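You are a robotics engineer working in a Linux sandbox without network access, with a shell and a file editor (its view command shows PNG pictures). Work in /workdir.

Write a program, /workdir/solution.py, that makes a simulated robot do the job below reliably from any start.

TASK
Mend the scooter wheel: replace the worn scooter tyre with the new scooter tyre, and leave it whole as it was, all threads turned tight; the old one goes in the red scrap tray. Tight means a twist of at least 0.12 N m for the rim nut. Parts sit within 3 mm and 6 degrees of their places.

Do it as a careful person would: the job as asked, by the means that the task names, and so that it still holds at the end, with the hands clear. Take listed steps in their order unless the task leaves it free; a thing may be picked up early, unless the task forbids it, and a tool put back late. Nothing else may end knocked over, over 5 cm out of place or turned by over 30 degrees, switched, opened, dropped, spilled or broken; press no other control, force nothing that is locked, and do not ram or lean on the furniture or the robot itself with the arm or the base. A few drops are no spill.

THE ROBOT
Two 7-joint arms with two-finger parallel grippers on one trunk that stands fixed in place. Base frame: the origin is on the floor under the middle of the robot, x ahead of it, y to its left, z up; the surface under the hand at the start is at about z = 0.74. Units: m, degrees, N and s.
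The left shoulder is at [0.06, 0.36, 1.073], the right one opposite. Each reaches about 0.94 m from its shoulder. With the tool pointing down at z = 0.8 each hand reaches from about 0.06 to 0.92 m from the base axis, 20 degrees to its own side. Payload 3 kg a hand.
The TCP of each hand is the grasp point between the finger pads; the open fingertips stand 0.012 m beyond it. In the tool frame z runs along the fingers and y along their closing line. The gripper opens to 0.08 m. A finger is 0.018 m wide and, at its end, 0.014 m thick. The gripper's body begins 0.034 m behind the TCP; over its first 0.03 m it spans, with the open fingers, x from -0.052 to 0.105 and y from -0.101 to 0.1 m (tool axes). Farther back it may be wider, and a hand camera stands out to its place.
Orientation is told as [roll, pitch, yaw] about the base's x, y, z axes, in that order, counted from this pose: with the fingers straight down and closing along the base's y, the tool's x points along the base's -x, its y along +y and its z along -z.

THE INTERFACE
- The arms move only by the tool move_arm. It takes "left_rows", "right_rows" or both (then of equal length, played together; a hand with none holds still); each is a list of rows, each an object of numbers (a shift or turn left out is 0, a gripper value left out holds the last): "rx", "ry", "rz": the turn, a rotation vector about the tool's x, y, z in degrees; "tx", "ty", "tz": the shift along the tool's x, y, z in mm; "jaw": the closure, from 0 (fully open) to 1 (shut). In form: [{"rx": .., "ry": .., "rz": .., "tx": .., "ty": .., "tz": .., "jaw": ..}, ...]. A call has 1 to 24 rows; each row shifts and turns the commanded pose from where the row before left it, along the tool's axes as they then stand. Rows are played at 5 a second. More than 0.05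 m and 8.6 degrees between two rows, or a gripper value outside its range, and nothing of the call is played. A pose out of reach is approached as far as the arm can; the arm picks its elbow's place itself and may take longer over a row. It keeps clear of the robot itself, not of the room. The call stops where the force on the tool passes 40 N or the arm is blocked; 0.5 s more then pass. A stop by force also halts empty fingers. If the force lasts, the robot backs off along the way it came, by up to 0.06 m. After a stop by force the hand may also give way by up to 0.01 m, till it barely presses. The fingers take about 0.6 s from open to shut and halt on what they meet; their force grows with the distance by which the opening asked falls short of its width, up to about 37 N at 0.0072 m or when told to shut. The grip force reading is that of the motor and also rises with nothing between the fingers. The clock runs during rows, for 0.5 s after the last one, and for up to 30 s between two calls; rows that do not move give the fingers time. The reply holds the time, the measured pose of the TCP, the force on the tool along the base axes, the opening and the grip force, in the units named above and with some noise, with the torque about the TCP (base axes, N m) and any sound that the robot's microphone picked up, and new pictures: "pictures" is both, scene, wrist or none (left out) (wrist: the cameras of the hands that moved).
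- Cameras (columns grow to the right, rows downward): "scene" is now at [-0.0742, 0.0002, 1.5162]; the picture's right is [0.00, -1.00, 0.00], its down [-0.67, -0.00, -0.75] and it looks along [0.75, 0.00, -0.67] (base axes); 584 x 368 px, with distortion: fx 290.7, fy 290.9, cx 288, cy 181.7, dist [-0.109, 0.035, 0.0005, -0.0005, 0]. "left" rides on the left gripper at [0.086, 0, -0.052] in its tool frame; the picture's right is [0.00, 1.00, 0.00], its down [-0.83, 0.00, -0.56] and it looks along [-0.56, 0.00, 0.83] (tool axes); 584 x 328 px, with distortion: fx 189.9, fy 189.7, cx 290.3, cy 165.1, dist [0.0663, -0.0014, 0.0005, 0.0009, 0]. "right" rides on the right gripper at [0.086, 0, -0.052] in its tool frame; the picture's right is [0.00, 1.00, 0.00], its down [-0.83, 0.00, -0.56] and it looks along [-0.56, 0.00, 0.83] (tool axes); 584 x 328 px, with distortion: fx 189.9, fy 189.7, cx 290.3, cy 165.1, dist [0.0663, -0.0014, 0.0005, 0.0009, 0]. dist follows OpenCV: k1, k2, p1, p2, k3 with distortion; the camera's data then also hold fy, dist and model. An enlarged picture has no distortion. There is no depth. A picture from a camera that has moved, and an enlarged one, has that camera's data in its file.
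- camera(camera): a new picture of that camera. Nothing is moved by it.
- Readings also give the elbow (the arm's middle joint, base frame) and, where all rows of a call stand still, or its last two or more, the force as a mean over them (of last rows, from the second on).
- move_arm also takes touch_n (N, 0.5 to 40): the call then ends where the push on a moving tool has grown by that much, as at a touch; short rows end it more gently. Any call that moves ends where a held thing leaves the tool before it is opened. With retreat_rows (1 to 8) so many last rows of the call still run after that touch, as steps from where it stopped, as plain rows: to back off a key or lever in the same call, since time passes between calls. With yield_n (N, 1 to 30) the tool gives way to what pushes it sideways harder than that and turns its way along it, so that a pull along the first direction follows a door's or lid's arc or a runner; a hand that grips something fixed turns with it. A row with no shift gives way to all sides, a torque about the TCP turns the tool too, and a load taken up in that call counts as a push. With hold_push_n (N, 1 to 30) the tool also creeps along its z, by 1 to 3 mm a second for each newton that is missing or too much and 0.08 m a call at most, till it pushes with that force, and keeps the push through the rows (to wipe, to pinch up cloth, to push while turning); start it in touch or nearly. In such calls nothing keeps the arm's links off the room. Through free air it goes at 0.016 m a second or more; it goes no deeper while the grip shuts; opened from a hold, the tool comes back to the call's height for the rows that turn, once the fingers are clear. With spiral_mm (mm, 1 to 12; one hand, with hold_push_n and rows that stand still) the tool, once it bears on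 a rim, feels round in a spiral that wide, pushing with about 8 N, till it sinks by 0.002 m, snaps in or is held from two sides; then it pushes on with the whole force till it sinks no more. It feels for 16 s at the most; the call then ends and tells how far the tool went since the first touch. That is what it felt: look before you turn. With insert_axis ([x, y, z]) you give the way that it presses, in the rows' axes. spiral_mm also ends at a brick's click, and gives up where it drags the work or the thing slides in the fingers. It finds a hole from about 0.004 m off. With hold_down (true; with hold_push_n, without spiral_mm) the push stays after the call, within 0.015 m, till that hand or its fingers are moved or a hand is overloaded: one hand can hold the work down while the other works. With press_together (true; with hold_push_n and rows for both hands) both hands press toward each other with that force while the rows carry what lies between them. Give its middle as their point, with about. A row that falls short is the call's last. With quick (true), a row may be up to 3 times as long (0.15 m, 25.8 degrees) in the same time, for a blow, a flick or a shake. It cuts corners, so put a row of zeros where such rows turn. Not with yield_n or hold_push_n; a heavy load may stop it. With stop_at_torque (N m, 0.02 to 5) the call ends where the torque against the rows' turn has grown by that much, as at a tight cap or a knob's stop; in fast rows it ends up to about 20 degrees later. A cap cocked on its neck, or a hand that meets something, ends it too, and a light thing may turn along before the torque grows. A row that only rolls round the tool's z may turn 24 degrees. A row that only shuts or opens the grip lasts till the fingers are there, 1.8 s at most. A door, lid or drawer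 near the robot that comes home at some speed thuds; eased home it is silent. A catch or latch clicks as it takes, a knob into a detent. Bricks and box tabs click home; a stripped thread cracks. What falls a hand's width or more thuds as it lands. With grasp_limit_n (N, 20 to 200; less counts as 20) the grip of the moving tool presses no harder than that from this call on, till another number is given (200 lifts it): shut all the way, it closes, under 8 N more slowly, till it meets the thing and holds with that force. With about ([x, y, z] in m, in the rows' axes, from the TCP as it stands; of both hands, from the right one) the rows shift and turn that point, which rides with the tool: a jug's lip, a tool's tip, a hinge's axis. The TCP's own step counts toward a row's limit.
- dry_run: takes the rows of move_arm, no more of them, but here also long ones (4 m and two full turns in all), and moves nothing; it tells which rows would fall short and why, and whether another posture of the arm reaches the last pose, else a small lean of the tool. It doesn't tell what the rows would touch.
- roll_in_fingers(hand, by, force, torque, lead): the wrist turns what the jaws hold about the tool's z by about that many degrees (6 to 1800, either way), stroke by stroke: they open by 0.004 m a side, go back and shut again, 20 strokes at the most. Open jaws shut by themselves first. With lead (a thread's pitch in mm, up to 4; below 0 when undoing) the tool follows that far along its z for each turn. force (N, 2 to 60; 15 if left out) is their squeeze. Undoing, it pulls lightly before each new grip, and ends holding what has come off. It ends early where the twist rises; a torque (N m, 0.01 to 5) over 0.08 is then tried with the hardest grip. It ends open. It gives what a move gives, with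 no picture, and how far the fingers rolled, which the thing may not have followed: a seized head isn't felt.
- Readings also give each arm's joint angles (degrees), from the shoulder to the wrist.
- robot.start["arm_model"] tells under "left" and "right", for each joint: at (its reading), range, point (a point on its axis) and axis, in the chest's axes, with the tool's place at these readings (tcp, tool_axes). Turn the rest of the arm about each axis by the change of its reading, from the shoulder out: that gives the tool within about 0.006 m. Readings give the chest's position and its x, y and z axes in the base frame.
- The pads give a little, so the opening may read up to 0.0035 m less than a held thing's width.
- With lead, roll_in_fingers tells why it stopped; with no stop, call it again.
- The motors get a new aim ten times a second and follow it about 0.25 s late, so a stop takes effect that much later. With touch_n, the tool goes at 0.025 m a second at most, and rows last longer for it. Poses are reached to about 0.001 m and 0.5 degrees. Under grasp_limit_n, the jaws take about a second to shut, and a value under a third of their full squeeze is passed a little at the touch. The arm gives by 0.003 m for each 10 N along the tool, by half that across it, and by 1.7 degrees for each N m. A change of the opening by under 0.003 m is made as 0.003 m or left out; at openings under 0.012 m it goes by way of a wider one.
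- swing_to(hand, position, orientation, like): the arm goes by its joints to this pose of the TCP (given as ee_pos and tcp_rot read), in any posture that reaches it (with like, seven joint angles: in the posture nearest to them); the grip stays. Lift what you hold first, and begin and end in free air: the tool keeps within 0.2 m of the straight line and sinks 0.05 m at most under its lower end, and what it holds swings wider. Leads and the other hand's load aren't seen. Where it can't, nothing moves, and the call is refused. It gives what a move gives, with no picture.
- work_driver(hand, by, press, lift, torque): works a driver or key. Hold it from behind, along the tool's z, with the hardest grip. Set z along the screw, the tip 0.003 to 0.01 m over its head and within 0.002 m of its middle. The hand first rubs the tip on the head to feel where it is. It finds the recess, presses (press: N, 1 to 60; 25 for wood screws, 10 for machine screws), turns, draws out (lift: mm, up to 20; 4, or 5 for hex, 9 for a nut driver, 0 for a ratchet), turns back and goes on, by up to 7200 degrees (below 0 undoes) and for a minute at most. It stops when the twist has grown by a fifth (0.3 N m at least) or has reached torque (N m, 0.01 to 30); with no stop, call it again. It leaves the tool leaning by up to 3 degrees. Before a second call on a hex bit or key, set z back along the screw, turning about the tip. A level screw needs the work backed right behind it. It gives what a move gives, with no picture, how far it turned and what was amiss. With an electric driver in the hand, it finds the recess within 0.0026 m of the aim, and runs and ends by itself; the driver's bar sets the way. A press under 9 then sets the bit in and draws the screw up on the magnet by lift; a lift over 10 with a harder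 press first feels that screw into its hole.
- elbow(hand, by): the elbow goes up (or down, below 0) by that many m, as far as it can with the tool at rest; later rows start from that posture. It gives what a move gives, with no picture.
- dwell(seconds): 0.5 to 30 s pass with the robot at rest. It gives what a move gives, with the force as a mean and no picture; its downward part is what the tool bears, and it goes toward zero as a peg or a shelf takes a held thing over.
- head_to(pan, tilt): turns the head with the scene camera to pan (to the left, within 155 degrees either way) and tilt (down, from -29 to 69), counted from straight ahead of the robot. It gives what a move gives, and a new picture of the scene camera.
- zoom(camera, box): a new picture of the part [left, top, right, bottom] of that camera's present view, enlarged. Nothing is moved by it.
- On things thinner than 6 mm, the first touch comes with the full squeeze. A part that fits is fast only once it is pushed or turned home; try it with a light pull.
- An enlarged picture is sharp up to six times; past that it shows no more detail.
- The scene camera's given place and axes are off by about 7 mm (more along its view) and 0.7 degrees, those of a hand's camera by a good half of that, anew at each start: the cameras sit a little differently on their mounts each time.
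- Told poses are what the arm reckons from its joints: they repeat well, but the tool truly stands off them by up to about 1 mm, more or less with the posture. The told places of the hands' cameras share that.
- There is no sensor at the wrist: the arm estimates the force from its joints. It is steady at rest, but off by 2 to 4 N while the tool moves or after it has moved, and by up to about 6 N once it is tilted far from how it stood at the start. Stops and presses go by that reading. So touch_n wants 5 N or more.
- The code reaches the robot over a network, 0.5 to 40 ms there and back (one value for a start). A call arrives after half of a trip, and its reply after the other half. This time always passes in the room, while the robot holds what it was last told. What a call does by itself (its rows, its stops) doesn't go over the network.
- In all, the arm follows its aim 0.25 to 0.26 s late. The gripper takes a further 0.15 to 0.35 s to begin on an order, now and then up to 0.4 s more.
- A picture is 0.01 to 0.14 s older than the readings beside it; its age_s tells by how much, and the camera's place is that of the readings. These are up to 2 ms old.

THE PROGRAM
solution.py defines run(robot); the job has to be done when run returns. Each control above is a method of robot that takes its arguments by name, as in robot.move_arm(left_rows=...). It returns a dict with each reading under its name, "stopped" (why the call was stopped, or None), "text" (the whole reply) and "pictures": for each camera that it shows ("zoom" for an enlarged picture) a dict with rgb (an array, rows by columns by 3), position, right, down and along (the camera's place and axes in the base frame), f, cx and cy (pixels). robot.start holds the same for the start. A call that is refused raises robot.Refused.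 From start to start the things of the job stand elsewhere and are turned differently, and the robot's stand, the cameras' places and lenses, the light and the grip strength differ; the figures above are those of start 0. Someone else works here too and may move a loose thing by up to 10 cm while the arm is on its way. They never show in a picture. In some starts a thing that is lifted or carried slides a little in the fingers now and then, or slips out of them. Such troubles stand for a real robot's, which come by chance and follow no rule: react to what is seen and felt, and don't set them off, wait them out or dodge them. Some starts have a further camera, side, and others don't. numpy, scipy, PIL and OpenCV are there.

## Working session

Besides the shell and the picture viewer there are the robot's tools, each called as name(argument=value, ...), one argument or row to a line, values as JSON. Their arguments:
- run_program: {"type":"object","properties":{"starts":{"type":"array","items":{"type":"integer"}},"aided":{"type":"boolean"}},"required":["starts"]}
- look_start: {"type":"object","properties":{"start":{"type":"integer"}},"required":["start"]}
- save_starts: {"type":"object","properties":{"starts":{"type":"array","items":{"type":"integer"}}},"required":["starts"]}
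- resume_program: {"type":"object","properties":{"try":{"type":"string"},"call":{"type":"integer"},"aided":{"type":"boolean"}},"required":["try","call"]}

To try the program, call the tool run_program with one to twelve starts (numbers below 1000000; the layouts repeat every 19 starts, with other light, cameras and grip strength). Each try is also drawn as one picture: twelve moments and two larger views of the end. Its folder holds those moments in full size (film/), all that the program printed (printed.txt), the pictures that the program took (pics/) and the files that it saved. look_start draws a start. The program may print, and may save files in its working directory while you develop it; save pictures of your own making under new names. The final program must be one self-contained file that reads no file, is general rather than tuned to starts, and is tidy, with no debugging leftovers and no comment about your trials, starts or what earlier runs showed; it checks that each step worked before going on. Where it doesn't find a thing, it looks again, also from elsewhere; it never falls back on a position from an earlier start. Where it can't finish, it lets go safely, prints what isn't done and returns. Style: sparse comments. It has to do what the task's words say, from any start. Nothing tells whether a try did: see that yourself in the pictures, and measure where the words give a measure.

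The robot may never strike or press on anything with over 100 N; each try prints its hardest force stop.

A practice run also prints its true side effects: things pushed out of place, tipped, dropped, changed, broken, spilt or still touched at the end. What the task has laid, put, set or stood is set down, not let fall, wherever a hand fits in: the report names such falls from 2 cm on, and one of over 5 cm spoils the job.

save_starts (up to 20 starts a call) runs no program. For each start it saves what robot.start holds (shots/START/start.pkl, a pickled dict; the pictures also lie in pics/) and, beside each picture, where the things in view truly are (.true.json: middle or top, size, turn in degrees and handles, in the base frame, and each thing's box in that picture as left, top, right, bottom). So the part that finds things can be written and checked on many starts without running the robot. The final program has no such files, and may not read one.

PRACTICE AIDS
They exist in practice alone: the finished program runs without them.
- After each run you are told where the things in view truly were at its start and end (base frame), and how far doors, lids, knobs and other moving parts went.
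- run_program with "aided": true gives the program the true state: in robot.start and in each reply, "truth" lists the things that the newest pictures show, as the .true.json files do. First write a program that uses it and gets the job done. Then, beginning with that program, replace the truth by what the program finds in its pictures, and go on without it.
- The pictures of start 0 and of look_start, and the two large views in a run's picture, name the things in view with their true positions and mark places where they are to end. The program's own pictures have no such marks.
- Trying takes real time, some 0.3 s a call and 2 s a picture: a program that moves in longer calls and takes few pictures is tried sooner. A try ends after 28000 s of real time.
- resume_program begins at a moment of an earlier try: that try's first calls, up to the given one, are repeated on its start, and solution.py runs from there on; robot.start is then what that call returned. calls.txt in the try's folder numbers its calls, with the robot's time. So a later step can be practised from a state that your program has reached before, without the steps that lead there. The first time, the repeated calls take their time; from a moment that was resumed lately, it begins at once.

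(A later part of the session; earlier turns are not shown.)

```bash
cd /workdir && cat src/e_motion.py src/g_job.py
```

```text
# ---------------------------------------------------------------- moving and seeking

class Mover:
    """Brings one hand at a time to the bench, clear of what stands there."""

    def __init__(self, arms, bench):
        self.arms, self.bench = arms, bench

    def gaps(self, arm, tools, body, without=None):
        """For each tool pose, distances between the bench and the arm's end, with the body's points in the tool."""
        tips, wrists = self.bench.tips(), arm.wrist(tools)[:, None]
        return np.hstack([self.bench.gap(np.hstack([apply(tools, body), wrists + WRIST_JOINT]), without),
                          hand_gap(apply(inv(tools), tips)) - 0.005, norm(tips - wrists, axis=-1) - 0.06])

    def costs(self, arm, tools, opening, part=None, hold=None):
        """How awkward each tool pose is to come to, infinite where it can't be done; part lies at hold in it."""
        aloft = raised(tools, lack(tools[:, 2, 3:], TABLE + 0.17))
        spare = arm.spare(np.array([tools, backed(tools, HOVER), aloft])).min(0)
        twist, lean = abs(arm.twist(tools)), 180 - tilt(tools)
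        cost = 15 * lack(spare, 0.03) + 0.3 * (twist / 150) ** 4 + (lean / 60) ** 2 + askew(tools, arm.pose) / 1500
        for tool in arm.shunned:
            cost += 4 * ((askew(tools, tool) < 25) & (apart(tools, tool) < 0.08))
        cost[(spare < 0.004) | (twist > 152 - lean / 4) | (lean > 63)] = np.inf
        live = np.flatnonzero(np.isfinite(cost))
        hand = hand_points(opening)
        for back, rise in ((0, 0), (0, 0.003), (0.01, 0), (0.025, 0), (HOVER, 0), (HOVER, 0.035)):
            gap = self.gaps(arm, raised(backed(tools[live], back), rise), hand, part)
            cost[live] += 2 * bool(back or rise) * lack(gap.min(1) / 0.003, 1) ** 2
            if hold is not None and not rise:
                gap[:, :len(hand)] = np.minimum(gap[:, :len(hand)], part.shape.gap(apply(backed(inv(hold), back), hand)))
            cost[live] += np.where(gap.min(1) < -0.001, np.inf, 0.02 * (lack(gap / 0.007, 1) ** 2).sum(1))
            live = live[np.isfinite(cost[live])]
            if not len(live):
                break
        return cost

    def visit(self, arm, goal, opening=None):
        for other in self.arms:
            if other is not arm and not other.part:
                self.rest(other)
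        self.travel(arm, goal, opening)

    def travel(self, arm, goal, opening=None):
        """Goes up, across at the lowest clear height, and down."""
        start, body = arm.pose, hand_points(arm.width)
        if opening:
            body = np.vstack([body, hand_points(opening)])
        if arm.part:
            body = np.vstack([body, apply(arm.hold, arm.part.shape.skin)])
        for level in np.arange(TABLE + (0.09 if apart(start, goal, 2) > 0.04 else 0.04), 1.1, 0.01):
            first, second = (raised(pose, lack(pose[2, 3], level)) for pose in (start, goal))
            across = raised(arm.way(first, second, 0.012), -self.bench.headroom())
            if self.gaps(arm, across, body, arm.part).min() > 0.012:
                break
        legs = [arm.way(a, b, step) for a, b, step in
                ((start, first, 0.015), (first, second, 0.025 if arm.part else 0.04), (second, goal, 0.015))
                if a is first or apart(a, b) > 0]
        rows = [row for leg in legs for row in rows_along(leg)]
        if opening:
            rows[0]['jaw'] = closure(opening)
        if tilt(goal) > 140 or arm.reaches(np.concatenate(legs)):
            arm.play(rows)
        if apart(arm.pose, goal) > 0.006 or askew(arm.pose, goal) > 4:
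            arm.shunned.append(goal)
            if goal is not arm.rest:
                self.rest(arm)
            raise Mishap(f'the {arm.name} hand cannot get to {goal[:3, 3].round(3)} that way')

    def rest(self, arm):
        if apart(arm.pose, arm.rest) > 0.02:
            self.travel(arm, arm.rest)
            if abs(arm.reading('joint angles') - arm.posture).max() > 30:
                with contextlib.suppress(Mishap):
                    arm.link.call('swing_to', hand=arm.name, position=arm.rest[:3, 3].tolist(),
                                  orientation=[0, 0, 0], like=arm.posture.tolist())

    def vantages(self, arm, target, distance):
        """Tool poses whose camera sees the target, the directions of sight, and their costs."""
        angle, far, yaw = grid([0, 15, 30, 45, 60], [1, 1.3, 1.7], np.arange(0, 360, 20)).T
        ray = far[:, None] * distance * np.c_[np.sin(np.radians(angle)), 0 * angle, -np.cos(np.radians(angle))]
        tools = shift(target) @ spin(yaw[:, None] * Z) @ DOWN @ shift(ray - arm.camera.fixing[:3, 3])
        eyes = (tools @ arm.camera.fixing)[:, :3, 3]
        hidden = sum(~self.bench.in_sight(target + aside, eyes) for aside in corners(0.014, 0, 6))
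        cost = self.costs(arm, tools, 0.08) + far + abs(angle - 30) / 40 + 1.2 * hidden
        cramped = self.gaps(arm, raised(tools, -self.bench.headroom()), hand_points(0.08)).min(1) < 0.02
        cost[cramped | (tools[:, 2, 3] < target[2] + 0.35 * distance)] = np.inf
        return tools, unit(eyes - target), cost

    def views(self, target, radius, distance, count=1):
        """Views of a ball from that many sides, by the hand that sees it best."""
        options = {arm: self.vantages(arm, target, distance) for arm in self.arms}
        arm = min(self.arms, key=lambda arm: np.sort(options[arm][2])[:30].clip(0, 9).mean()
                  + 0.4 * (apart(arm.pose, arm.rest) < 0.02))
        tools, sights, cost = options[arm]
        views = []
        while len(views) < count and np.isfinite(cost.min()):
            best = cost.argmin()
            self.visit(arm, tools[best], 0.08)
            views.append(arm.camera.look(target, radius))
            difference = norm(sights - sights[best], axis=1)
            cost += np.where(difference < 0.15, np.inf, 4 * lack(difference, 0.7))
        return views


class Seeker:
    """Looks for a part that fell or was moved."""

    def __init__(self, mover, bench):
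        self.mover, self.bench = mover, bench

    def guesses(self, shape, places):
        """Poses for the middle of a part at the places, turned every way that keeps it out of the table."""
        flat = combine(turns(15, shape.period or 1), spin(np.outer([0, 180], Y)))
        leans = spin(np.outer(range(30, 180, 30) if shape is NUT else range(18, 180, 18), Y))
        turned = np.concatenate([flat, combine(turns(24), leans, turns(30, 60 if shape is NUT else 1))])
        if shape is TYRE:
            turned = turned[tilt(turned) < 80]
        lowest = places[:, 2:] + apply(turned @ inv(shape.middle), shape.skin)[..., 2].min(1)
        return combine(shift(places), turned)[lowest.ravel() >= min(TABLE - 0.008, lowest.max())]

    def tinted(self, part, view, points):
        """Whether the view has the part's colour round each point."""
        blur = max(1.0, 0.35 * part.shape.radius * view.focal[0] / norm(points.mean(0) - view.pose[:3, 3]))
        share = np.float32(part.coloured(*cv2.split(view.tint)) & (view.covered == 0))
        share = view.sample(cv2.GaussianBlur(share, (0, 0), blur), points)
        return view.inside(view.project(points)) & (share > (0.06 if part.shape is NUT else 0.3))

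    def places(self, part, views, points):
        """Those of the points, and of its places on the wheel, where the views may be showing the part."""
        points = self.bench.borne(part, points[np.any([self.tinted(part, view, points) for view in views], axis=0)])
        points = np.vstack([self.bench.threaded(part), np.random.default_rng(0).permutation(points)[:20000]])
        votes = sum(self.tinted(part, view, points)
                    & (part.shape is not NUT or self.bench.in_sight(points, view.pose[:3, 3])) for view in views)
        return points[votes >= max(votes.max(), 1)][:2500]

    def hunt(self, part, views, centre, radius):
        """The best (score, pose) for the part near the centre, however it lies."""
        shape, to_foot = part.shape, inv(part.shape.middle)
        for view, twin in itertools.product(views, self.bench.things(part)):
            if twin.shape is shape is NUT:
                view.cover(twin.centre + 1.15 * (apply(twin.pose, NUT.skin) - twin.centre))
        step = 0.003 if shape is NUT else 0.009
        places = views and self.places(part, views, patch(centre, radius, step, TABLE + np.arange(0.008, 0.14, step)))
        if not len(places):
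            return 0.0, None
        spread = np.array((500 * step,) * 3 + (8, 8, 20 if shape.period else 0))
        standing = combine(shift(places * (X + Y) + TABLE * Z), turns(30, shape.period or 1))
        fits = [search(shape, views, self.guesses(shape, places), spread, to_foot),
                search(shape, views, standing, spread * (1, 1, 0, 0, 0, 1))]
        for side in [np.eye(4)] if shape is TYRE else [np.eye(4), shape.flip]:
            fits.append(search(shape, views, fits[0][1] @ side @ shape.middle, 1.5 * spread, to_foot))
        return max((fit for fit in fits if self.bench.admits(part, fit[1])), key=itemgetter(0), default=(0.0, None))

    def examine(self, part, pose):
        """Views a likely find from two sides, and once more where that leaves doubt."""
        size = part.shape.radius
        for _ in range(2):
            centre = Thing(part.shape, pose).centre
            found, pose = self.hunt(part, self.mover.views(centre, size + 0.03, 0.125 + 1.2 * size, 2), centre, 0.045)
            if not 0.45 < found < 0.66:
                break
        if found < 0.55:
            return False
        if tilt(pose) < 5 or self.bench.stud_of(Thing(part.shape, pose)):
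            pose = upright(pose)
            if abs(pose[2, 3] - TABLE) < 0.0025:
                pose[2, 3] = TABLE
        part.pose, part.lost = pose, False
        print(f'{part.name}: found at {part.centre.round(3)}, tilted by {tilt(pose):.0f} degrees')
        return True

    def sweep(self, part, distance):
        """Searches outward from where the part was last, till all the table has been seen."""
        size, last, bench = part.shape.radius, part.centre, self.bench
        cells = bench.cells[bench.cells[:, 0] < bench.wheel[0, 3] + 0.17][::3]
        unseen = bench.borne(part, np.vstack([cells + Z * height for height in np.arange(0.012, 0.14, 0.012)]))
        for _ in range(30):
            if not len(unseen):
                break
            target = unseen[norm((unseen - last) * (1, 1, 0.2), axis=1).argmin()]
            unseen = unseen[norm(unseen - target, axis=1) > 0.03]
            for view in self.mover.views(target, 0.11 + size, distance + 1.3 * size):
                found, pose = self.hunt(part, [view], target, 0.18)
                if found > 0.4 and self.examine(part, pose):
                    return True
                border = size * view.focal[0] / norm(target - view.pose[:3, 3])
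                shown = view.inside(view.project(unseen), border) & (view.sample(view.covered, unseen) == 0)
                near = abs(unseen - target).max(1) < 0.17
                unseen = unseen[~(shown & near & bench.in_sight(unseen, view.pose[:3, 3]))]
        return False

    def find(self, part):
        part.lost = True
        if not any(self.sweep(part, distance) for distance in (0.2, 0.16)):
            raise Failed(f'the {part.name} is nowhere to be seen')


# ---------------------------------------------------------------- the job

class Job:
    def __init__(self, robot):
        self.link = Link(robot)
        self.arms = [Arm(self.link, name) for name in ('left', 'right')]
        self.head = Camera(self.link, 'scene')
        self.bench = self.handler = None
        self.trim = self.rim = self.worn = self.new = None
        self.nuts = []

    def steps(self):
        return [('find the wheel, the new tyre and the tray', self.survey),
                ('take off the wheel trim', lambda: self.handler.attempt(self.trim)),
                ('take off the rim nuts', self.take_off_nuts),
                ('take off the outer rim half', lambda: self.handler.attempt(self.rim)),
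                ('put the worn tyre in the scrap tray', self.scrap_tyre),
                ('fit the new tyre', lambda: self.handler.bring(self.new, self.worn.home)),
                ('fit the outer rim half', lambda: self.handler.bring(self.rim, self.rim.home)),
                ('fit and tighten the rim nuts', self.fit_nuts),
                ('press on the wheel trim', lambda: self.handler.bring(self.trim, self.trim.home))]

    def overviews(self):
        """Views of the table: from the head as it stands, turned, and then from each hand."""
        middle = np.array([0.75, 0, TABLE])
        yield self.head.look(middle, 0.42)
        for pan in (25, -25, 0):
            self.link.call('head_to', pan=pan, tilt=42)
            self.head.whole()
            yield self.head.look(middle + Y * pan / 70, 0.3)
        for arm, aside in itertools.product(self.arms, (0.4, 0.1)):
            arm.move(shift([0.6, aside * arm.side, 1.08]) @ DOWN)
            view = arm.camera.look(middle + Y * aside * arm.side, 0.28)
            arm.move(arm.rest)
            yield view

    def spot(self, name, shape, places):
        """The upright pose, near one of the places, at which the shape is seen."""
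        frames = combine(shift(places), turns(6, shape.period or 1))
        for view in self.overviews():
            found, pose = search(shape, [view], frames, (5, 5, 0, 0, 0, 3 if shape.period else 0))
            if found > 0.56:
                return pose
        raise Failed(f'the {name} is nowhere to be seen')

    def calibrate_hand(self, arm, wheel, yaws, spread):
        """Views the trim with the wrist turned several ways, to learn how the camera sits and where the wheel is."""
        seat, views = shift(Z * Trim.seat), []
        for yaw, height, back in [(0, 0.25, 0.04)] + [(yaw, 0.165, 0) for yaw in yaws]:
            outward = (wheel[:3, 3] - arm.shoulder) * (X + Y)
            place = wheel[:3, 3] + Z * height - unit(outward) * (back + lack(0.77, norm(outward)))
            arm.move(shift(place) @ spin(Z * (heading(outward) + yaw * arm.side)) @ DOWN)
            views.append(arm.camera.look(wheel[:3, 3] + 0.11 * Z, 0.07 + back / 2))
            if back and spread:
                frames = shift(patch(wheel[:3, 3], 0.04, 0.004, [TABLE]))
                wheel = search(TRIM, views, frames, (3, 3, 0, 0, 0, 0), seat)[1] @ inv(seat)
        found, mount, wheel = calibrate(views, wheel, seat, (spread, spread, 0, 0, 0, 0), (4, 4, 5, 0.4, 0.4, 0.4))
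        if found < 0.5:
            raise Failed(f'the {arm.name} camera does not show the wheel clearly')
        arm.camera.mount = mount
        return wheel

    def survey(self):
        for arm in self.arms:
            arm.move(arm.rest)
            arm.posture = arm.reading('joint angles')
        places = grid(np.arange(0.5, 1.0, 0.008), np.arange(-0.7, 0.7, 0.008), [TABLE])
        wheel = raised(self.spot('wheel', TRIM, places + Z * Trim.seat), -Trim.seat)
        worker, helper = sorted(self.arms, key=lambda arm: norm(wheel[:3, 3] - arm.shoulder))
        wheel = self.calibrate_hand(worker, wheel, (50, -60, -170), 10)
        worker.move(worker.rest)
        self.calibrate_hand(helper, wheel, (0,), 0)
        helper.move(helper.rest)
        self.head.mount = calibrate([self.head.look(wheel[:3, 3] + 0.08 * Z, 0.13)], wheel, shift(Z * Trim.seat),
                                    np.zeros(6), (7, 7, 10, 0.7, 0.7, 0.7))[1]
        places = places[norm(places - wheel[:3, 3], axis=1) > 0.19]
        self.bench = Bench(wheel, self.spot('scrap tray', TRAY, places), self.head.whole())
        self.new = Tyre('new tyre', self.spot('new tyre', TYRE, places))
        self.worn = Tyre('worn tyre', raised(wheel, Tyre.seat))
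        self.rim = Rim('outer rim half', raised(wheel, Rim.seat))
        self.trim = Trim('wheel trim', raised(wheel, Trim.seat))
        self.bench.parts += [self.new, self.worn, self.rim, self.trim]
        for part in (self.rim, self.trim):
            part.spot = next(iter(self.bench.spots(part, worker, worker, 1)[0]), None)
        self.handler = Handler(self.arms, worker, self.head, self.bench)

    def find_nuts(self):
        wheel, seat = self.bench.wheel, shift(Z * Nut.tight)
        for distance in (0.16, 0.2, 0.25):
            views = self.handler.mover.views(wheel[:3, 3] + 0.1 * Z, 0.06, distance, 2)
            frames = wheel @ spin(np.outer(range(-45, 45, 2), Z))
            found, pose = search(NUT_SET, views, frames, (0.7, 0.7, 0.7, 0, 0, 2), seat) if views else (0, None)
            if found > 0.4:
                self.bench.set_wheel(shift(wheel[:3, 3]) @ spin(Z * heading(pose[:3, 0])))
                self.rim.pose = self.rim.home.base.pose = raised(self.bench.wheel, Rim.seat)
                return [Nut(f'rim nut {k}', stud.pose @ seat) for k, stud in enumerate(self.bench.studs, 1)]
        raise Failed('the rim nuts are not seen')

    def take_off_nuts(self):
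        self.nuts = self.find_nuts()
        self.bench.parts += self.nuts
        for nut in self.nuts:
            self.handler.attempt(nut)

    def gather(self):
        for part in (self.rim, *self.nuts, self.trim):
            self.handler.attempt(part)

    def scrap_tyre(self):
        self.gather()
        self.handler.bring(self.worn, Seat(self.bench.tray, 0.004, slack=0.025))
        self.gather()

    def fit_nuts(self):
        """Crosswise, and then once more round to see that none has eased."""
        for bring in (self.handler.attempt, self.handler.bring):
            for nut, stud in zip(self.nuts, self.bench.studs):
                bring(nut, Seat(stud, Nut.seat))

    def stand_clear(self):
        if not self.handler:
            for arm in self.arms:
                arm.move(arm.rest)
            return
        arm = self.handler.holder()
        if arm:
            with contextlib.suppress(Mishap):
                self.handler.place(arm, None)
        if arm and arm.part:
            self.handler.lay_down(arm)
        self.handler.back_off()
        for arm in self.arms:
            self.handler.mover.rest(arm)


def run(robot):
    job = Job(robot)
    steps = job.steps()
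    try:
        while steps:
            name, step = steps[0]
            step()
            print(f'done: {name}')
            steps.pop(0)
    except (Failed, Mishap) as trouble:
        print(f'stopped: {trouble}')
        print('not done: ' + '; '.join(name for name, _ in steps))
    with contextlib.suppress(Mishap):
        job.stand_clear()
```

```bash
cd /workdir && cat src/f_handling.py
```

```text
# ---------------------------------------------------------------- handling

AWKWARD, HOPELESS = 11, 14
STROKE = 240
LEAD = Nut.pitch * STROKE / 360
LOW, HIGH = TABLE + 0.1108, TABLE + 0.1165  # the tool at a tight nut, fingertips clear of the boss, and at a loose one
ON_STUD = (0.7, 0.7, 1.5, 0, 0)
ATTITUDES = np.concatenate([turns(15), combine(turns(30), spin(np.outer([20, 35, 50], Y)), turns(45))]) @ DOWN
FINGERTIP = Grip(0, 0.08, (0, 0), then=shift([0, 0.0465, -0.012]))
FEELERS = nudge(np.array([[x, y, 0, 0, 0, turn] for x, y, turn in [
    (0, 0, 0), (1.3, 0, 0), (0, 1.3, 0), (-1.3, 0, 0), (0, -1.3, 0), (0, 0, 3), (0, 0, -3),
    (2, 2, 0), (-2, 2, 0), (-2, -2, 0), (2, -2, 0)]]))


def roll(degrees, **shifts):
    return [{'rz': 24.0 if degrees > 0 else -24.0, **shifts}] * (abs(degrees) // 24)


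class Handler:
    """Picks parts up and puts them where they belong; the worker is the hand that does the fine work."""

    def __init__(self, arms, worker, head, bench):
        self.arms, self.worker, self.head, self.bench = arms, worker, head, bench
        self.mover = Mover(arms, bench)
        self.seeker = Seeker(self.mover, bench)

    def holder(self):
        return next((arm for arm in self.arms if arm.part), None)

    def bring(self, part, seat=None):
        """Brings a part to its seat, or with none to a free spot, whatever happens on the way."""
        part.lost = part.lost or part.fallen
        for _ in range(14):
            try:
                if not self.holder():
                    if part.lost:
                        self.seeker.find(part)
                    if seat.holds(part) if seat else self.bench.parked(part):
                        if seat and part.shape is NUT:
                            self.tighten(part, seat.base)
                        return
                    self.pick(part, seat)
                self.place(self.holder(), seat)
            except Mishap as mishap:
                print(f'{part.name}: {mishap}')
                part.lost = not self.holder()
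                self.back_off()
        raise Failed(f'the {part.name} could not be brought to its place')

    def attempt(self, part, seat=None):
        """Like bring, but a part that is in no one's way may wait till it is needed."""
        try:
            self.bring(part, seat)
        except Failed as failure:
            covers_wheel = part.shape is not NUT and not part.lost and part.centre[2] > TABLE + 0.06
            if covers_wheel or self.holder():
                raise
            part.fallen = True
            print(f'{failure}; going on for now')

    def make_room(self, part):
        """Parks the small parts that stand close to this one farther off."""
        zone = Thing(RIM if part.shape is NUT else TYRE, shift(part.centre))
        close = [other for other in self.bench.parts if other is not part and other.shape is not TYRE
                 and other.stands and zone.beside(other.centre[None])[0] < other.shape.radius]
        if close and not self.bench.kept_clear:
            self.bench.kept_clear = [zone]
            for other in close:
                self.attempt(other)
            self.bench.kept_clear = []
            self.seeker.find(part)

    def pushes(self, nut):
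        """Clear shifts that would bring a nut more into the open, best first."""
        def cramped(place):
            tools = shift(place + 0.006 * Z) @ ATTITUDES
            return sum(np.isinf(self.mover.costs(arm, tools, 0.026, nut)).sum() + 100 * norm(place - arm.shoulder)
                       for arm in self.arms)

        skin, now = apply(raised(nut.pose, 0.003), NUT.skin) - nut.centre, cramped(nut.centre)
        ends = nut.centre + np.vstack([corners(length, 0, 16) for length in (0.012, 0.035)])
        ends = [(cramped(end), end) for end in ends[self.bench.secure(ends)]
                if self.bench.gap(skin + np.linspace(nut.centre, end, 5)[1:, None], nut).min() > -0.002]
        return [end - nut.centre for value, end in sorted(ends, key=itemgetter(0)) if value < now]

    def push_out(self, nut):
        """Pushes a nut with one fingertip; False where there is no room for that."""
        behind = shift(grid([-0.02, -0.025], [-0.005, 0, 0.005], [-0.002, 0.004]))
        for push, arm in itertools.product(self.pushes(nut), self.arms):
            stroke = shift(np.linspace(0, push + 0.005 * unit(push), 5))
            tools = combine(shift(nut.centre), spin(Z * heading(push)), behind, ATTITUDES @ DOWN, FINGERTIP.tool)
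            tools = tools[np.isfinite(self.mover.costs(arm, tools, 0.08))]
            cost = sum(self.mover.costs(arm, along @ tools, 0.08, nut) for along in stroke) if len(tools) else []
            if np.isfinite(cost).any():
                start = tools[cost.argmin()]
                self.mover.visit(arm, backed(start, HOVER), 0.08)
                arm.grip = FINGERTIP
                self.reach_in(arm, start)
                arm.move(stroke[-1] @ start, 0.003, touch_n=8)
                return True
        return False

    def back_off(self):
        for arm in self.arms:
            if arm.grip and not arm.part:
                with contextlib.suppress(Mishap):
                    self.let_go(arm)

    def let_go(self, arm):
        arm.part = None
        arm.jaws(arm.grip.opening)
        arm.withdraw()
        arm.grip = None

    # planning

    def destinations(self, arm, part, grip, seat):
        """Sets of poses to leave the part in, with their costs: its seat, upright on the table, lying, on its head."""
        if seat and grip in part.grips and (arm is self.worker or part.shape is TYRE):
            poses = combine(seat.pose, turns(grip.step))
            yield poses, 0.6 * (askew(poses, seat.pose) > 1) * (part.shape in (RIM, TRIM))
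        spots, drawbacks = self.bench.spots(part, arm, self.worker, 6 if grip in part.grips else 10)
        for leans in part.rests if len(spots) else ():
            attitudes = spin(np.outer(leans, -Y))
            attitudes[:, 2, 3] = -apply(attitudes, part.shape.skin)[..., 2].min(1)
            poses = combine(spots, turns(15), attitudes)
            cost = 3 + 2 * np.repeat(drawbacks, len(poses) // len(spots)) + tilt(poses) / 25
            if LYING in leans:
                righting = self.mover.costs(self.worker, combine(poses, Nut.righting), 0.026, part)
                cost += np.minimum(righting.reshape(len(poses), -1).min(1), 8)
            yield poses, cost

    def outlet(self, arm, part, grip, hold, seat):
        for poses, drawback in self.destinations(arm, part, grip, seat):
            cost = self.mover.costs(arm, poses @ inv(hold), grip.opening, part, hold) + drawback
            if np.isfinite(cost.min()):
                return cost.min(), poses[cost.argmin()]
        return np.inf, None

    def receiver(self, giver, part):
        """The cost, hand and grip for taking a part over from the giver and standing it on the table."""
        taker = next(arm for arm in self.arms if arm is not giver)
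        return min(((self.outlet(taker, part, grip, inv(grip.tool), None)[0], taker, grip)
                    for grip in part.odd_grips if abs(grip.lean) < 40), key=itemgetter(0))

    def picks(self, part, grips, rolls):
        level = spin(Z * (heading(part.pose[2, :2]) if tilt(part.pose) >= 10 else 0))
        for arm, grip in itertools.product(self.arms, grips):
            tools = combine(level, turns(grip.step), grip.tool, spin(np.outer(rolls, X)))
            cost = self.mover.costs(arm, part.pose @ tools, grip.opening, part, inv(grip.tool))
            if np.isfinite(cost.min()):
                yield cost.min() + grip.risk + 0.5 * (arm is not self.worker), arm, grip, tools[cost.argmin()]

    def choose(self, part, seat, at_a_pinch):
        """The cost, the hand, the grip and the tool's pose in the part's frame that suit picking and placing."""
        odd, options = part.odd_grips + part.under_grips, [(np.inf,)]
        tiers = [(part.grips if tilt(part.pose) < 10 else [], [0]), (odd, [0])]
        if at_a_pinch:
            tiers += [(part.skew_grips, [-10, 0, 10]), (odd, [-12, 12])]
        for grips, rolls in tiers:
            for cost, arm, grip, tool in sorted(self.picks(part, grips, rolls), key=itemgetter(0))[:20]:
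                if grip in part.under_grips:
                    cost += 3 + self.receiver(arm, part)[0]
                else:
                    cost += self.outlet(arm, part, grip, inv(grip.tool), seat)[0]
                options.append((cost, arm, grip, tool))
            best = min(options, key=itemgetter(0))
            if best[0] < AWKWARD:
                break
        return best

    # looking

    def confirm(self, arm, part, spread):
        """Corrects the pose of a part from close by; gives how far off it was."""
        shape, frame = part.shape, shift(part.centre)
        view = arm.camera.look(part.centre, shape.radius + 0.016)
        span = shape.period // 2 if tilt(part.pose) < 10 else 0
        frames = frame @ spin(np.outer(range(-span, span + 1, 15), Z))
        turn = 6 if shape.period or tilt(part.pose) > 10 else 0
        found, pose = search(shape, [view], frames, (*spread, turn), inv(frame) @ part.pose)
        if found < 0.42:
            if not self.bench.in_sight(part.centre, view.pose[None, :3, 3], part):
                return 0.0
            raise Mishap('it is not seen where it should be')
        alike = combine(pose, turns(shape.period or 360))
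        off, part.pose = apart(pose, part.pose), alike[askew(alike, part.pose).argmin()]
        stud = self.bench.stud_of(part)
        if stud:
            sight = part.centre - view.pose[:3, 3]
            onto_stud = sight * ((stud.pose - pose)[:2, 3] @ sight[:2]) / norm(sight[:2]) ** 2
            part.pose = shift(onto_stud) @ upright(part.pose)
        return off

    def check_hold(self, arm):
        """Sees how the part sits in the fingers; gives how far that has changed."""
        part = arm.part
        view = arm.camera.look(part.centre, min(part.shape.radius + 0.014, 0.075))
        fits, usual = [], arm.grip in part.grips
        rolls = [np.eye(4)] if usual else turns(15, part.shape.period or 1)
        for turn, swing in itertools.product(rolls, (0, 8)):
            found, pose = search(part.shape, [view], arm.pose, (2, 0.4, 2, 0, swing, 0), arm.hold @ turn)
            fits.append((found - 0.1 * bool(swing), pose @ inv(turn)))
        found, pose = max(fits, key=itemgetter(0))
        if found < (0.4 if usual else 0.52):
            return 0.0
        change = norm(apply(pose, part.shape.skin) - apply(part.pose, part.shape.skin), axis=1).max()
        arm.hold, part.pose = inv(arm.pose) @ pose, pose
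        return change

    def check_tray(self):
        tray = self.bench.tray
        view = self.head.look(tray.centre, 0.22)
        frames = combine(shift(patch(tray.centre, 0.11, 0.01, [TABLE])), turns(6, 90))
        found, pose = search(TRAY, [view], frames, (6, 6, 0, 0, 0, 3))
        if found < 0.4:
            return 0.0
        off, tray.pose = apart(pose, tray.pose), pose
        return off

    # picking

    def reach_in(self, arm, goal):
        arm.move(backed(goal, 0.026), 0.01)
        arm.move(backed(goal, 0.015), 0.005)
        for _ in range(2):
            arm.move(goal, 0.004, touch_n=7)
            if apart(arm.pose, goal) < 0.004:
                return
        arm.shunned.append(goal)
        raise Mishap('the fingers met something on their way to it')

    def grasp(self, arm, part, tool):
        if not arm.grip.holds(arm.jaws(arm.grip.squeeze)):
            raise Mishap(f'the jaws stopped at {arm.width:.4f} m, which is not its width')
        arm.part, arm.hold = part, inv(tool)

    def take(self, part, arm, grip, tool, spread=(3, 3, 0, 0, 0)):
        for _ in range(3):
            self.mover.visit(arm, backed(part.pose @ tool, HOVER), grip.opening)
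            if self.confirm(arm, part, spread) < 0.003:
                break
        arm.grip = grip
        self.reach_in(arm, part.pose @ tool)
        self.grasp(arm, part, tool if grip in part.grips else grip.tool)

    def pick(self, part, seat):
        stud = self.bench.stud_of(part)
        if stud:
            self.undo(part, stud)
        else:
            cost, *choice = self.choose(part, seat, at_a_pinch=False)
            if cost > AWKWARD:
                self.make_room(part)
                cost, *choice = self.choose(part, seat, at_a_pinch=True)
            if cost > HOPELESS and part.shape is NUT and self.push_out(part):
                raise Mishap('the jaws could not get round it, so it was pushed aside')
            if not choice:
                raise Failed(f'the {part.name} lies where no hand can take it')
            self.take(part, *choice)
        arm = self.holder()
        rise = part.entry + 0.004 if apart(part.pose, self.bench.wheel, 2) < 0.05 else 0.01
        if arm.move(raised(arm.pose, rise) if arm.grip in part.grips else backed(arm.pose, 0.03), 0.003,
                    touch_n=part.pull):
            arm.part = None
            raise Mishap('it does not come free')
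        if arm.grip in part.under_grips:
            self.hand_over(arm, part)

    def hand_over(self, giver, part):
        """Turns a part over by passing it to the other hand."""
        _, taker, grip = self.receiver(giver, part)
        giving, taking = (shift([0.66, 0, 1.03]) @ DOWN @ spin(X * 90 * arm.side) for arm in (giver, taker))
        self.mover.visit(giver, giving)
        tools = combine(turns(5), grip.tool)
        tool = tools[askew(part.pose @ tools, taking).argmin()]
        self.mover.visit(taker, backed(part.pose @ tool, 0.12))
        self.take(part, taker, grip, tool, (2, 2, 2, 0, 0))
        self.let_go(giver)
        giver.move(backed(giver.pose, 0.08))

    # placing

    def place(self, arm, seat):
        part = arm.part
        for _ in range(3):
            goal = self.outlet(arm, part, arm.grip, arm.hold, seat)[1]
            if goal is None:
                self.lay_down(arm)
                raise Mishap('it cannot be stood up the way it is held')
            seated = bool(seat) and apart(goal, seat.pose) < 0.001
            self.mover.visit(arm, raised(goal @ inv(arm.hold), 0.014 + seated * part.entry))
            moved = self.check_tray() if seated and seat.base is self.bench.tray else 0
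            if self.check_hold(arm) < 0.004 and moved < 0.007:
                break
        if seated:
            self.insert(arm, goal)
        else:
            self.set_down(arm, goal)
        self.let_go(arm)
        part.pose, part.spot, part.fallen = goal, None, False
        if tilt(goal) > 10:
            part.lost = True
        else:
            self.confirm(arm, part, (1.5, 1.5, 1.5, 1, 1) if seated else (3, 3, 0, 0, 0))

    def set_down(self, arm, goal):
        tool = goal @ inv(arm.hold)
        arm.move(raised(tool, 0.006), 0.004)
        for force, leeway in ((6, 0.003), (8, 0.006)):
            arm.lower(raised(tool, -0.003), 0.0015, force)
            if arm.above(tool) < leeway:
                return
        self.bench.blocked.append(Thing(NUT, upright(goal)))
        raise Mishap('something lies on its spot')

    def lay_down(self, arm):
        """Lowers the part by feel, however it is held."""
        spot = next(iter(self.bench.spots(arm.part, arm, self.worker, 1)[0]), arm.pose)
        over = shift([*spot[:2, 3], TABLE + 0.2])
        self.mover.visit(arm, over @ spin(Z * arm.mid_yaw(over)) @ DOWN)
        arm.lower(raised(arm.pose, -0.2), 0.003, 7)
        self.let_go(arm)

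    def insert(self, arm, goal):
        """Lowers the part onto its seat, feeling round where it catches."""
        finish = self.clip_on if arm.part.shape is TRIM else self.push_home
        height = arm.part.entry + 0.004
        for feeler in FEELERS:
            tool = raised(goal, arm.part.settle) @ feeler @ inv(arm.hold)
            arm.move(raised(tool, height), 0.004)
            arm.lower(raised(tool, -0.003), 0.002, 7)
            if finish(arm, tool):
                return
            height = arm.above(tool) + 0.003
        raise Mishap('it does not go onto its seat')

    def push_home(self, arm, tool):
        if 0.001 < arm.above(tool) < 0.005:
            arm.lower(raised(tool, -0.0056), 0.0012, 12)
        return arm.above(tool) < 0.0022

    def clip_on(self, arm, tool):
        """Presses harder, a millimetre at a time, till the clip is heard to take; then eases off."""
        height, pressed = arm.above(tool), 0
        while height < 0.009 and 'snap' not in arm.link.sound and arm.reading('force')[2] < 32 and pressed < 28:
            arm.play([{'tz': 1.0}])
            pressed += 1
        arm.move(backed(arm.pose, pressed / 1000 + arm.above(tool) - height), 0.004)
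        return 'snap' in arm.link.sound

    # nuts

    def engage(self, nut, stud, twist):
        """Brings the open jaws round a nut's flats, with the wrist near that twist; gives the tool's height."""
        arm, grip = self.worker, Nut.grips[0]

        def tool():
            tools = combine(upright(nut.pose), turns(grip.step), DOWN)
            tools[:, :3, 3] = *stud.pose[:2, 3], np.interp(nut.pose[2, 3] - TABLE, (Nut.tight, Nut.seat), (LOW, HIGH))
            return tools[abs(arm.twist(tools) - twist).argmin()]

        self.mover.visit(arm, backed(tool(), HOVER), grip.opening)
        self.confirm(arm, nut, ON_STUD)
        arm.grip = grip
        self.reach_in(arm, tool())
        return tool()[2, 3]

    def undo(self, nut, stud):
        arm, strokes = self.worker, int(np.clip((TABLE + Nut.seat - nut.pose[2, 3]) / LEAD + 2, 2, 10))
        height = self.engage(nut, stud, -STROKE / 2)
        for stroke in range(strokes):
            rise = {'tz': -1000 * float(np.clip(HIGH - height - stroke * LEAD, 0, LEAD))}
            arm.play([{'jaw': 1}, *roll(-STROKE), {}, {'jaw': closure(arm.grip.opening)}, rise, *roll(STROKE)],
                     grasp_limit_n=25)
        self.grasp(arm, nut, arm.grip.tool)
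        arm.play(roll(-STROKE // 2, tz=-0.8))

    def tighten(self, nut, stud):
        arm = self.worker
        height = self.engage(nut, stud, STROKE / 2)
        for stroke in range(min(int((nut.pose[2, 3] - TABLE - Nut.tight) / LEAD - 0.5), 8)):
            sink = {'tz': 1000 * float(np.clip(height - LOW - stroke * LEAD, 0, LEAD))}
            arm.play([{'jaw': 1}, sink, *roll(STROKE), {}, {'jaw': closure(arm.grip.opening)}, *roll(-STROKE)],
                     grasp_limit_n=25)
        stalled = any(self.turn_to_stop(arm) for _ in range(9))
        nut.pose = raised(stud.pose, Nut.tight)
        self.let_go(arm)
        self.confirm(arm, nut, ON_STUD)
        if not stalled or nut.pose[2, 3] > TABLE + Nut.tight + 0.002:
            raise Mishap('it is not tight on the rim')

    def turn_to_stop(self, arm):
        """One slow stroke; True once the nut's corners pry the jaws apart, which takes over 0.2 N m."""
        least = arm.jaws(0, 30)
        if least < arm.grip.widths[0]:
            raise Mishap('it is not between the jaws')
        for _ in range(STROKE // 12):
            arm.play([{'rz': 12.0}])
            least = min(least, arm.width)
            if arm.width > least + 0.0005:
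                return True
        sag = float(lack(arm.pose[2, 3], LOW - 0.0005))
        arm.play([{'jaw': closure(arm.grip.opening)}, {'tz': -1000 * sag}, *roll(-STROKE)])
        return False
```

```bash
cd /workdir && ls dev runs | head -150; cat dev/devwrap.py dev/logwrap.py dev/stress.py dev/stress2.py dev/ed.py
```

```text
dev:
brief.sh
build.sh
contact.py
devwrap.py
drops.py
e1.py
e10.py
e11.py
e12.py
e2.py
e3.py
e4.py
e5.py
e6.py
e7.py
e8.py
e9.py
ed.py
huntstat.py
lib.py
logwrap.py
m1.py
m2.py
mc.py
mc2.py
mock.py
mock2.py
mount0.npy
mounts.pkl
oddgrips.py
rebench.py
rehunt.py
rehunt_show.py
s.sh
scores.py
seehunt.py
show.py
src_v0
src_v1
src_v2
stress.py
stress2.py
t1.py
t2.py
t3.py
t4.py
t5.py
t6.py
t7.py
touches.py
track.py
tyreslip.py
v0.py
x1.py
xcore.py

runs:
002_start14
003_start0
004_start0
005_start0
006_start0
007_start0
008_start0
009_start0
010_start1
010_start10
010_start11
010_start12
010_start2
010_start3
010_start4
010_start5
010_start6
010_start7
010_start8
010_start9
011_start11
011_start20
011_start21
011_start22
011_start23
011_start24
011_start25
011_start26
011_start27
011_start28
011_start29
011_start30
012_start0
013_start0
013_start3
013_start5
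014_start0
014_start1
014_start13
014_start14
014_start2
014_start3
014_start4
014_start5
014_start6
014_start7
014_start8
014_start9
015_start0
016_start38
016_start39
016_start40
016_start41
016_start43
016_start44
016_start45
016_start46
016_start47
016_start51
017_start45
018_start57
018_start58
018_start59
018_start60
018_start61
018_start62
018_start63
018_start64
018_start65
018_start66
018_start70
018_start73
019_start76
019_start77
019_start78
019_start79
019_start80
019_start81
019_start82
019_start83
019_start84
019_start85
019_start86
019_start89
020_start100
020_start101
020_start102
020_start103
020_start104
020_start105
020_start106
020_start107


# ================= DEV
import pickle, time, traceback, sys
np.set_printoptions(precision=4, suppress=True, linewidth=200)
DEV=dict(n=0,link=None,truth=None,job=None,fits=[])
def _t(): return '[%.0f]'%DEV['link'].state['time_s']
_look=Camera.look
def look(self,centre,radius):
    v=_look(self,centre,radius); st=self.link.state; p=dict(st['pictures']['zoom']); DEV['link']=self.link
    p.update(cam=self.name,truth=st.get('truth'),t=st['time_s'],mount=self.mount,centre=centre); DEV['truth']=p['truth']
    if self.arm: p.update(pose=self.arm.pose,width=self.arm.width)
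    job=DEV['job']
    if job and job.bench: p['state']=snapshot(job)
    p['rgb']=cv2.imencode('.png',p['rgb'])[1]; f=sys._getframe(1); tag=f.f_code.co_name
    if tag=='views': tag=f.f_back.f_code.co_name
    DEV['n']+=1; pickle.dump(p,open('%03d_%s.pkl'%(DEV['n'],tag),'wb')); return v
Camera.look=look
def snapshot(job):
    b=job.bench
    return dict(wheel=b.wheel,tray=b.tray.pose,parts=[(type(p).__name__,p.name,p.pose,p.lost) for p in b.parts],mounts=[a.camera.mount for a in job.arms]+[job.head.mount],postures=[a.posture for a in job.arms],poses=[a.pose for a in job.arms])
_search=search
def search(*a,**k):
    r=_search(*a,**k); DEV['fits'].append(round(float(r[0]),2)); return r
def _err(part):
    if not DEV['truth']: return ''
    key={'rim nut':'rim nut','wheel t':'wheel trim','outer r':'outer rim half','new tyr':'new scooter tyre','worn ty':'worn scooter tyre'}[part.name[:7]]
    c=[t for t in DEV['truth'] if t['name']==key]
    if not c: return 'no truth'
    t=min(c,key=lambda t:norm(t['centre']-part.centre)); return 'err %s tilt %.0f/%s'%(((part.centre-t['centre'])*1000).round(1),tilt(part.pose),t['tilt'])
def _wrap(cls,name,after):
    f=getattr(cls,name)
    def g(self,*a,**k):
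        DEV['fits']=[]; r='EXC'; c=time.process_time()
        try:
            r=f(self,*a,**k); return r
        finally:
            try: print('   ',_t(),name,after(self,r,*a,**k),('cpu %.0f'%(time.process_time()-c)) if time.process_time()-c>3 else '')
            except Exception as e: print('   ',_t(),name,'->',r if isinstance(r,str) else repr(e))
    setattr(cls,name,g)
def _arm(a): q=a.split(a.pose); return '%s %s lean %.0f twist %.0f w %.4f F %s'%(a.name[0],q[:3],norm(q[3:6]),a.twist(a.pose),a.width,a.reading('force'))
_wrap(Handler,'confirm',lambda s,r,arm,part,spread:'#%d %s %s %s %s'%(DEV['n'],part.name,DEV['fits'],part.pose[:3,3],_err(part)))
_wrap(Handler,'check_hold',lambda s,r,arm:'#%d %s change %.1f hold %s %s'%(DEV['n'],DEV['fits'],r*1000,((arm.hold@arm.grip.tool)[:3,3]*1000).round(1),_err(arm.part)))
_wrap(Handler,'check_tray',lambda s,r:'%s %.4f'%(DEV['fits'],r))
_wrap(Handler,'choose',lambda s,r,part,seat,at_a_pinch:'%s %s lean %s usual %s tilt %.0f spare %.3f cost %.1f risk %.1f'%(part.name,r[1].name,r[2].lean,r[2] in part.grips,180-tilt(part.pose@r[3]),r[1].spare(part.pose@r[3]),r[0],r[2].risk) if len(r)>1 else 'none')
_wrap(Handler,'grasp',lambda s,r,arm,part,tool:_arm(arm))
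for n in ('insert','set_down'): _wrap(Handler,n,lambda s,r,arm,goal:'off %s %s'%(((arm.pose@arm.hold-goal)[:3,3]*1000).round(1),_arm(arm)))
_wrap(Handler,'turn_to_stop',lambda s,r,arm:'%s %s Tz %s'%(r,_arm(arm),DEV.pop('tz',[])))
_wrap(Handler,'clip_on',lambda s,r,arm,tool:'%s above %.1f %s'%(r,1000*arm.above(tool),_arm(arm)))
_wrap(Seeker,'hunt',lambda s,r,part,views,centre,radius:'#%d n%d at %s -> %.2f %s'%(DEV['n'],len(views),centre,r[0],'' if r[1] is None else '%s tilt %.0f'%((r[1]@part.shape.middle)[:3,3],tilt(r[1]))))
_wrap(Seeker,'find',lambda s,r,part:_err(part))
_wrap(Job,'spot',lambda s,r,name,*a:'%s %s %s'%(name,DEV['fits'],r[:3,3]))
_wrap(Job,'calibrate_hand',lambda s,r,arm,*a:'%s %s'%(DEV['fits'],r[:3,3]))
_wrap(Job,'find_nuts',lambda s,r:'%s yaw %.1f'%(DEV['fits'],heading(s.bench.wheel[:3,0])))
_wrap(Bench,'map_table',lambda s,r,v:'%s %s'%((s.cells-s.wheel[:3,3]).min(0),(s.cells-s.wheel[:3,3]).max(0)))
_call=Link.call
def call(self,control,**k):
    r=_call(self,control,**k); DEV['link']=self; DEV['calls']=DEV.get('calls',0)+1
    if _who()=='turn_to_stop': h='left' if 'left_rows' in k else 'right'; DEV.setdefault('tz',[]).append(r[h+'_wrist_torque'][2])
    heard=[l for l in r['text'].splitlines() if l.startswith('heard')]
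    if heard or r.get('stopped') and (_who()!='set_down' or 'touch' not in r['stopped']):
        h='left' if 'left_rows' in k else 'right'
        print('      ',_t(),'call',DEV['calls'],_who(),heard or '',(r.get('stopped') or '')[28:95],self.state[h+'_ee_pos'],self.state[h+'_force'])
    if control=='dry_run' and 'every row' not in r['text']: print('      dry_run',r['text'][:200])
    return r
Link.call=call
_init=Job.__init__
def init(self,robot): _init(self,robot); DEV['job']=self
Job.__init__=init
def _who():
    f=sys._getframe(2)
    while f.f_code.co_name in ('play','move','jaws','g'): f=f.f_back
    return f.f_code.co_name

_run=run
def run(robot):
    import contextlib, traceback
    with open('log.txt','w',buffering=1) as f, contextlib.redirect_stdout(f):
        try: _run(robot)
        except Exception: traceback.print_exc(file=f)

# ================= STRESS: let parts go on purpose
STRESS=dict(rng=None,count={},armed=False,limit=1,odds={TRIM:0.3,NUT:1.0,RIM:0.3,TYRE:0})
_pick=Handler.pick
def pick(self,part,seat):
    _pick(self,part,seat); arm=self.holder()
    if STRESS['rng'] is None: STRESS['rng']=np.random.default_rng(int(abs(DEV['job'].head.mount[:3,3]).sum()*1e9)%100000)
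    key=(part.name,bool(seat)); n=STRESS['count'].get(key,0); STRESS['count'][key]=n+1
    if arm.grip in part.grips and n<STRESS['limit'] and STRESS['rng'].random()<STRESS['odds'][part.shape]: STRESS['armed']=(5,12) if seat else (2,9)
Handler.pick=pick
_play=Arm.play
def play(self,rows,**k):
    if STRESS['armed'] and self.part and sys._getframe(1).f_code.co_name=='travel':
        n=min(int(STRESS['rng'].integers(*STRESS['armed'])),max(len(rows)-5,0)); STRESS['armed']=False
        rows=[dict(r) for r in rows[:n+4]]; rows[n]['jaw']=closure(self.grip.opening); print('DROP',self.part.name,'row',n)
    return _play(self,rows,**k)
Arm.play=play

# ================= STRESS 2: let nuts go low over the rim
STRESS=dict(rng=None,count={})
_pick=Handler.pick
def pick(self,part,seat):
    global HOPELESS
    _pick(self,part,seat); arm=self.holder()
    if STRESS['rng'] is None: STRESS['rng']=np.random.default_rng(int(abs(DEV['job'].head.mount[:3,3]).sum()*1e9)%100000)
    rng=STRESS['rng']; key=(part.name,bool(seat)); n=STRESS['count'].get(key,0); STRESS['count'][key]=n+1
    if arm.grip in part.grips and n<1 and part.shape is NUT:
        HOPELESS=rng.choice([0,14])
        at=shift(self.bench.wheel[:3,3]+rng.uniform(0.02,0.04)*spin(Z*rng.uniform(0,360))[:3,0]+Z*0.142)
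        self.mover.visit(arm,at@spin(Z*(arm.mid_yaw(at)+45*arm.side))@spin(-Y*rng.uniform(0,35))@spin(Z*rng.uniform(-60,20)*arm.side)@DOWN)
        print('DROP',part.name,'row',HOPELESS)
        arm.play([{},{'jaw':closure(0.03)},{},{}])
Handler.pick=pick
_wrap(Handler,'push_out',lambda s,r,nut:'%s %s'%(r,[_arm(a) for a in s.arms if a.grip]))
def sub(f,a,b,n=1):
    s=open(f).read(); assert s.count(a)==n,(f,a,s.count(a)); open(f,'w').write(s.replace(a,b))
def between(f,a,b,new):
    s=open(f).read(); assert s.count(a)==1,(f,a,s.count(a)); i=s.index(a); j=s.index(b,i+1) if b else len(s); open(f,'w').write(s[:i]+new+s[j:])
A,B,C,D,E,F,G=['/workdir/src/'+n+'.py' for n in 'a_core b_shapes c_vision d_bench e_motion f_handling g_job'.split()]
```

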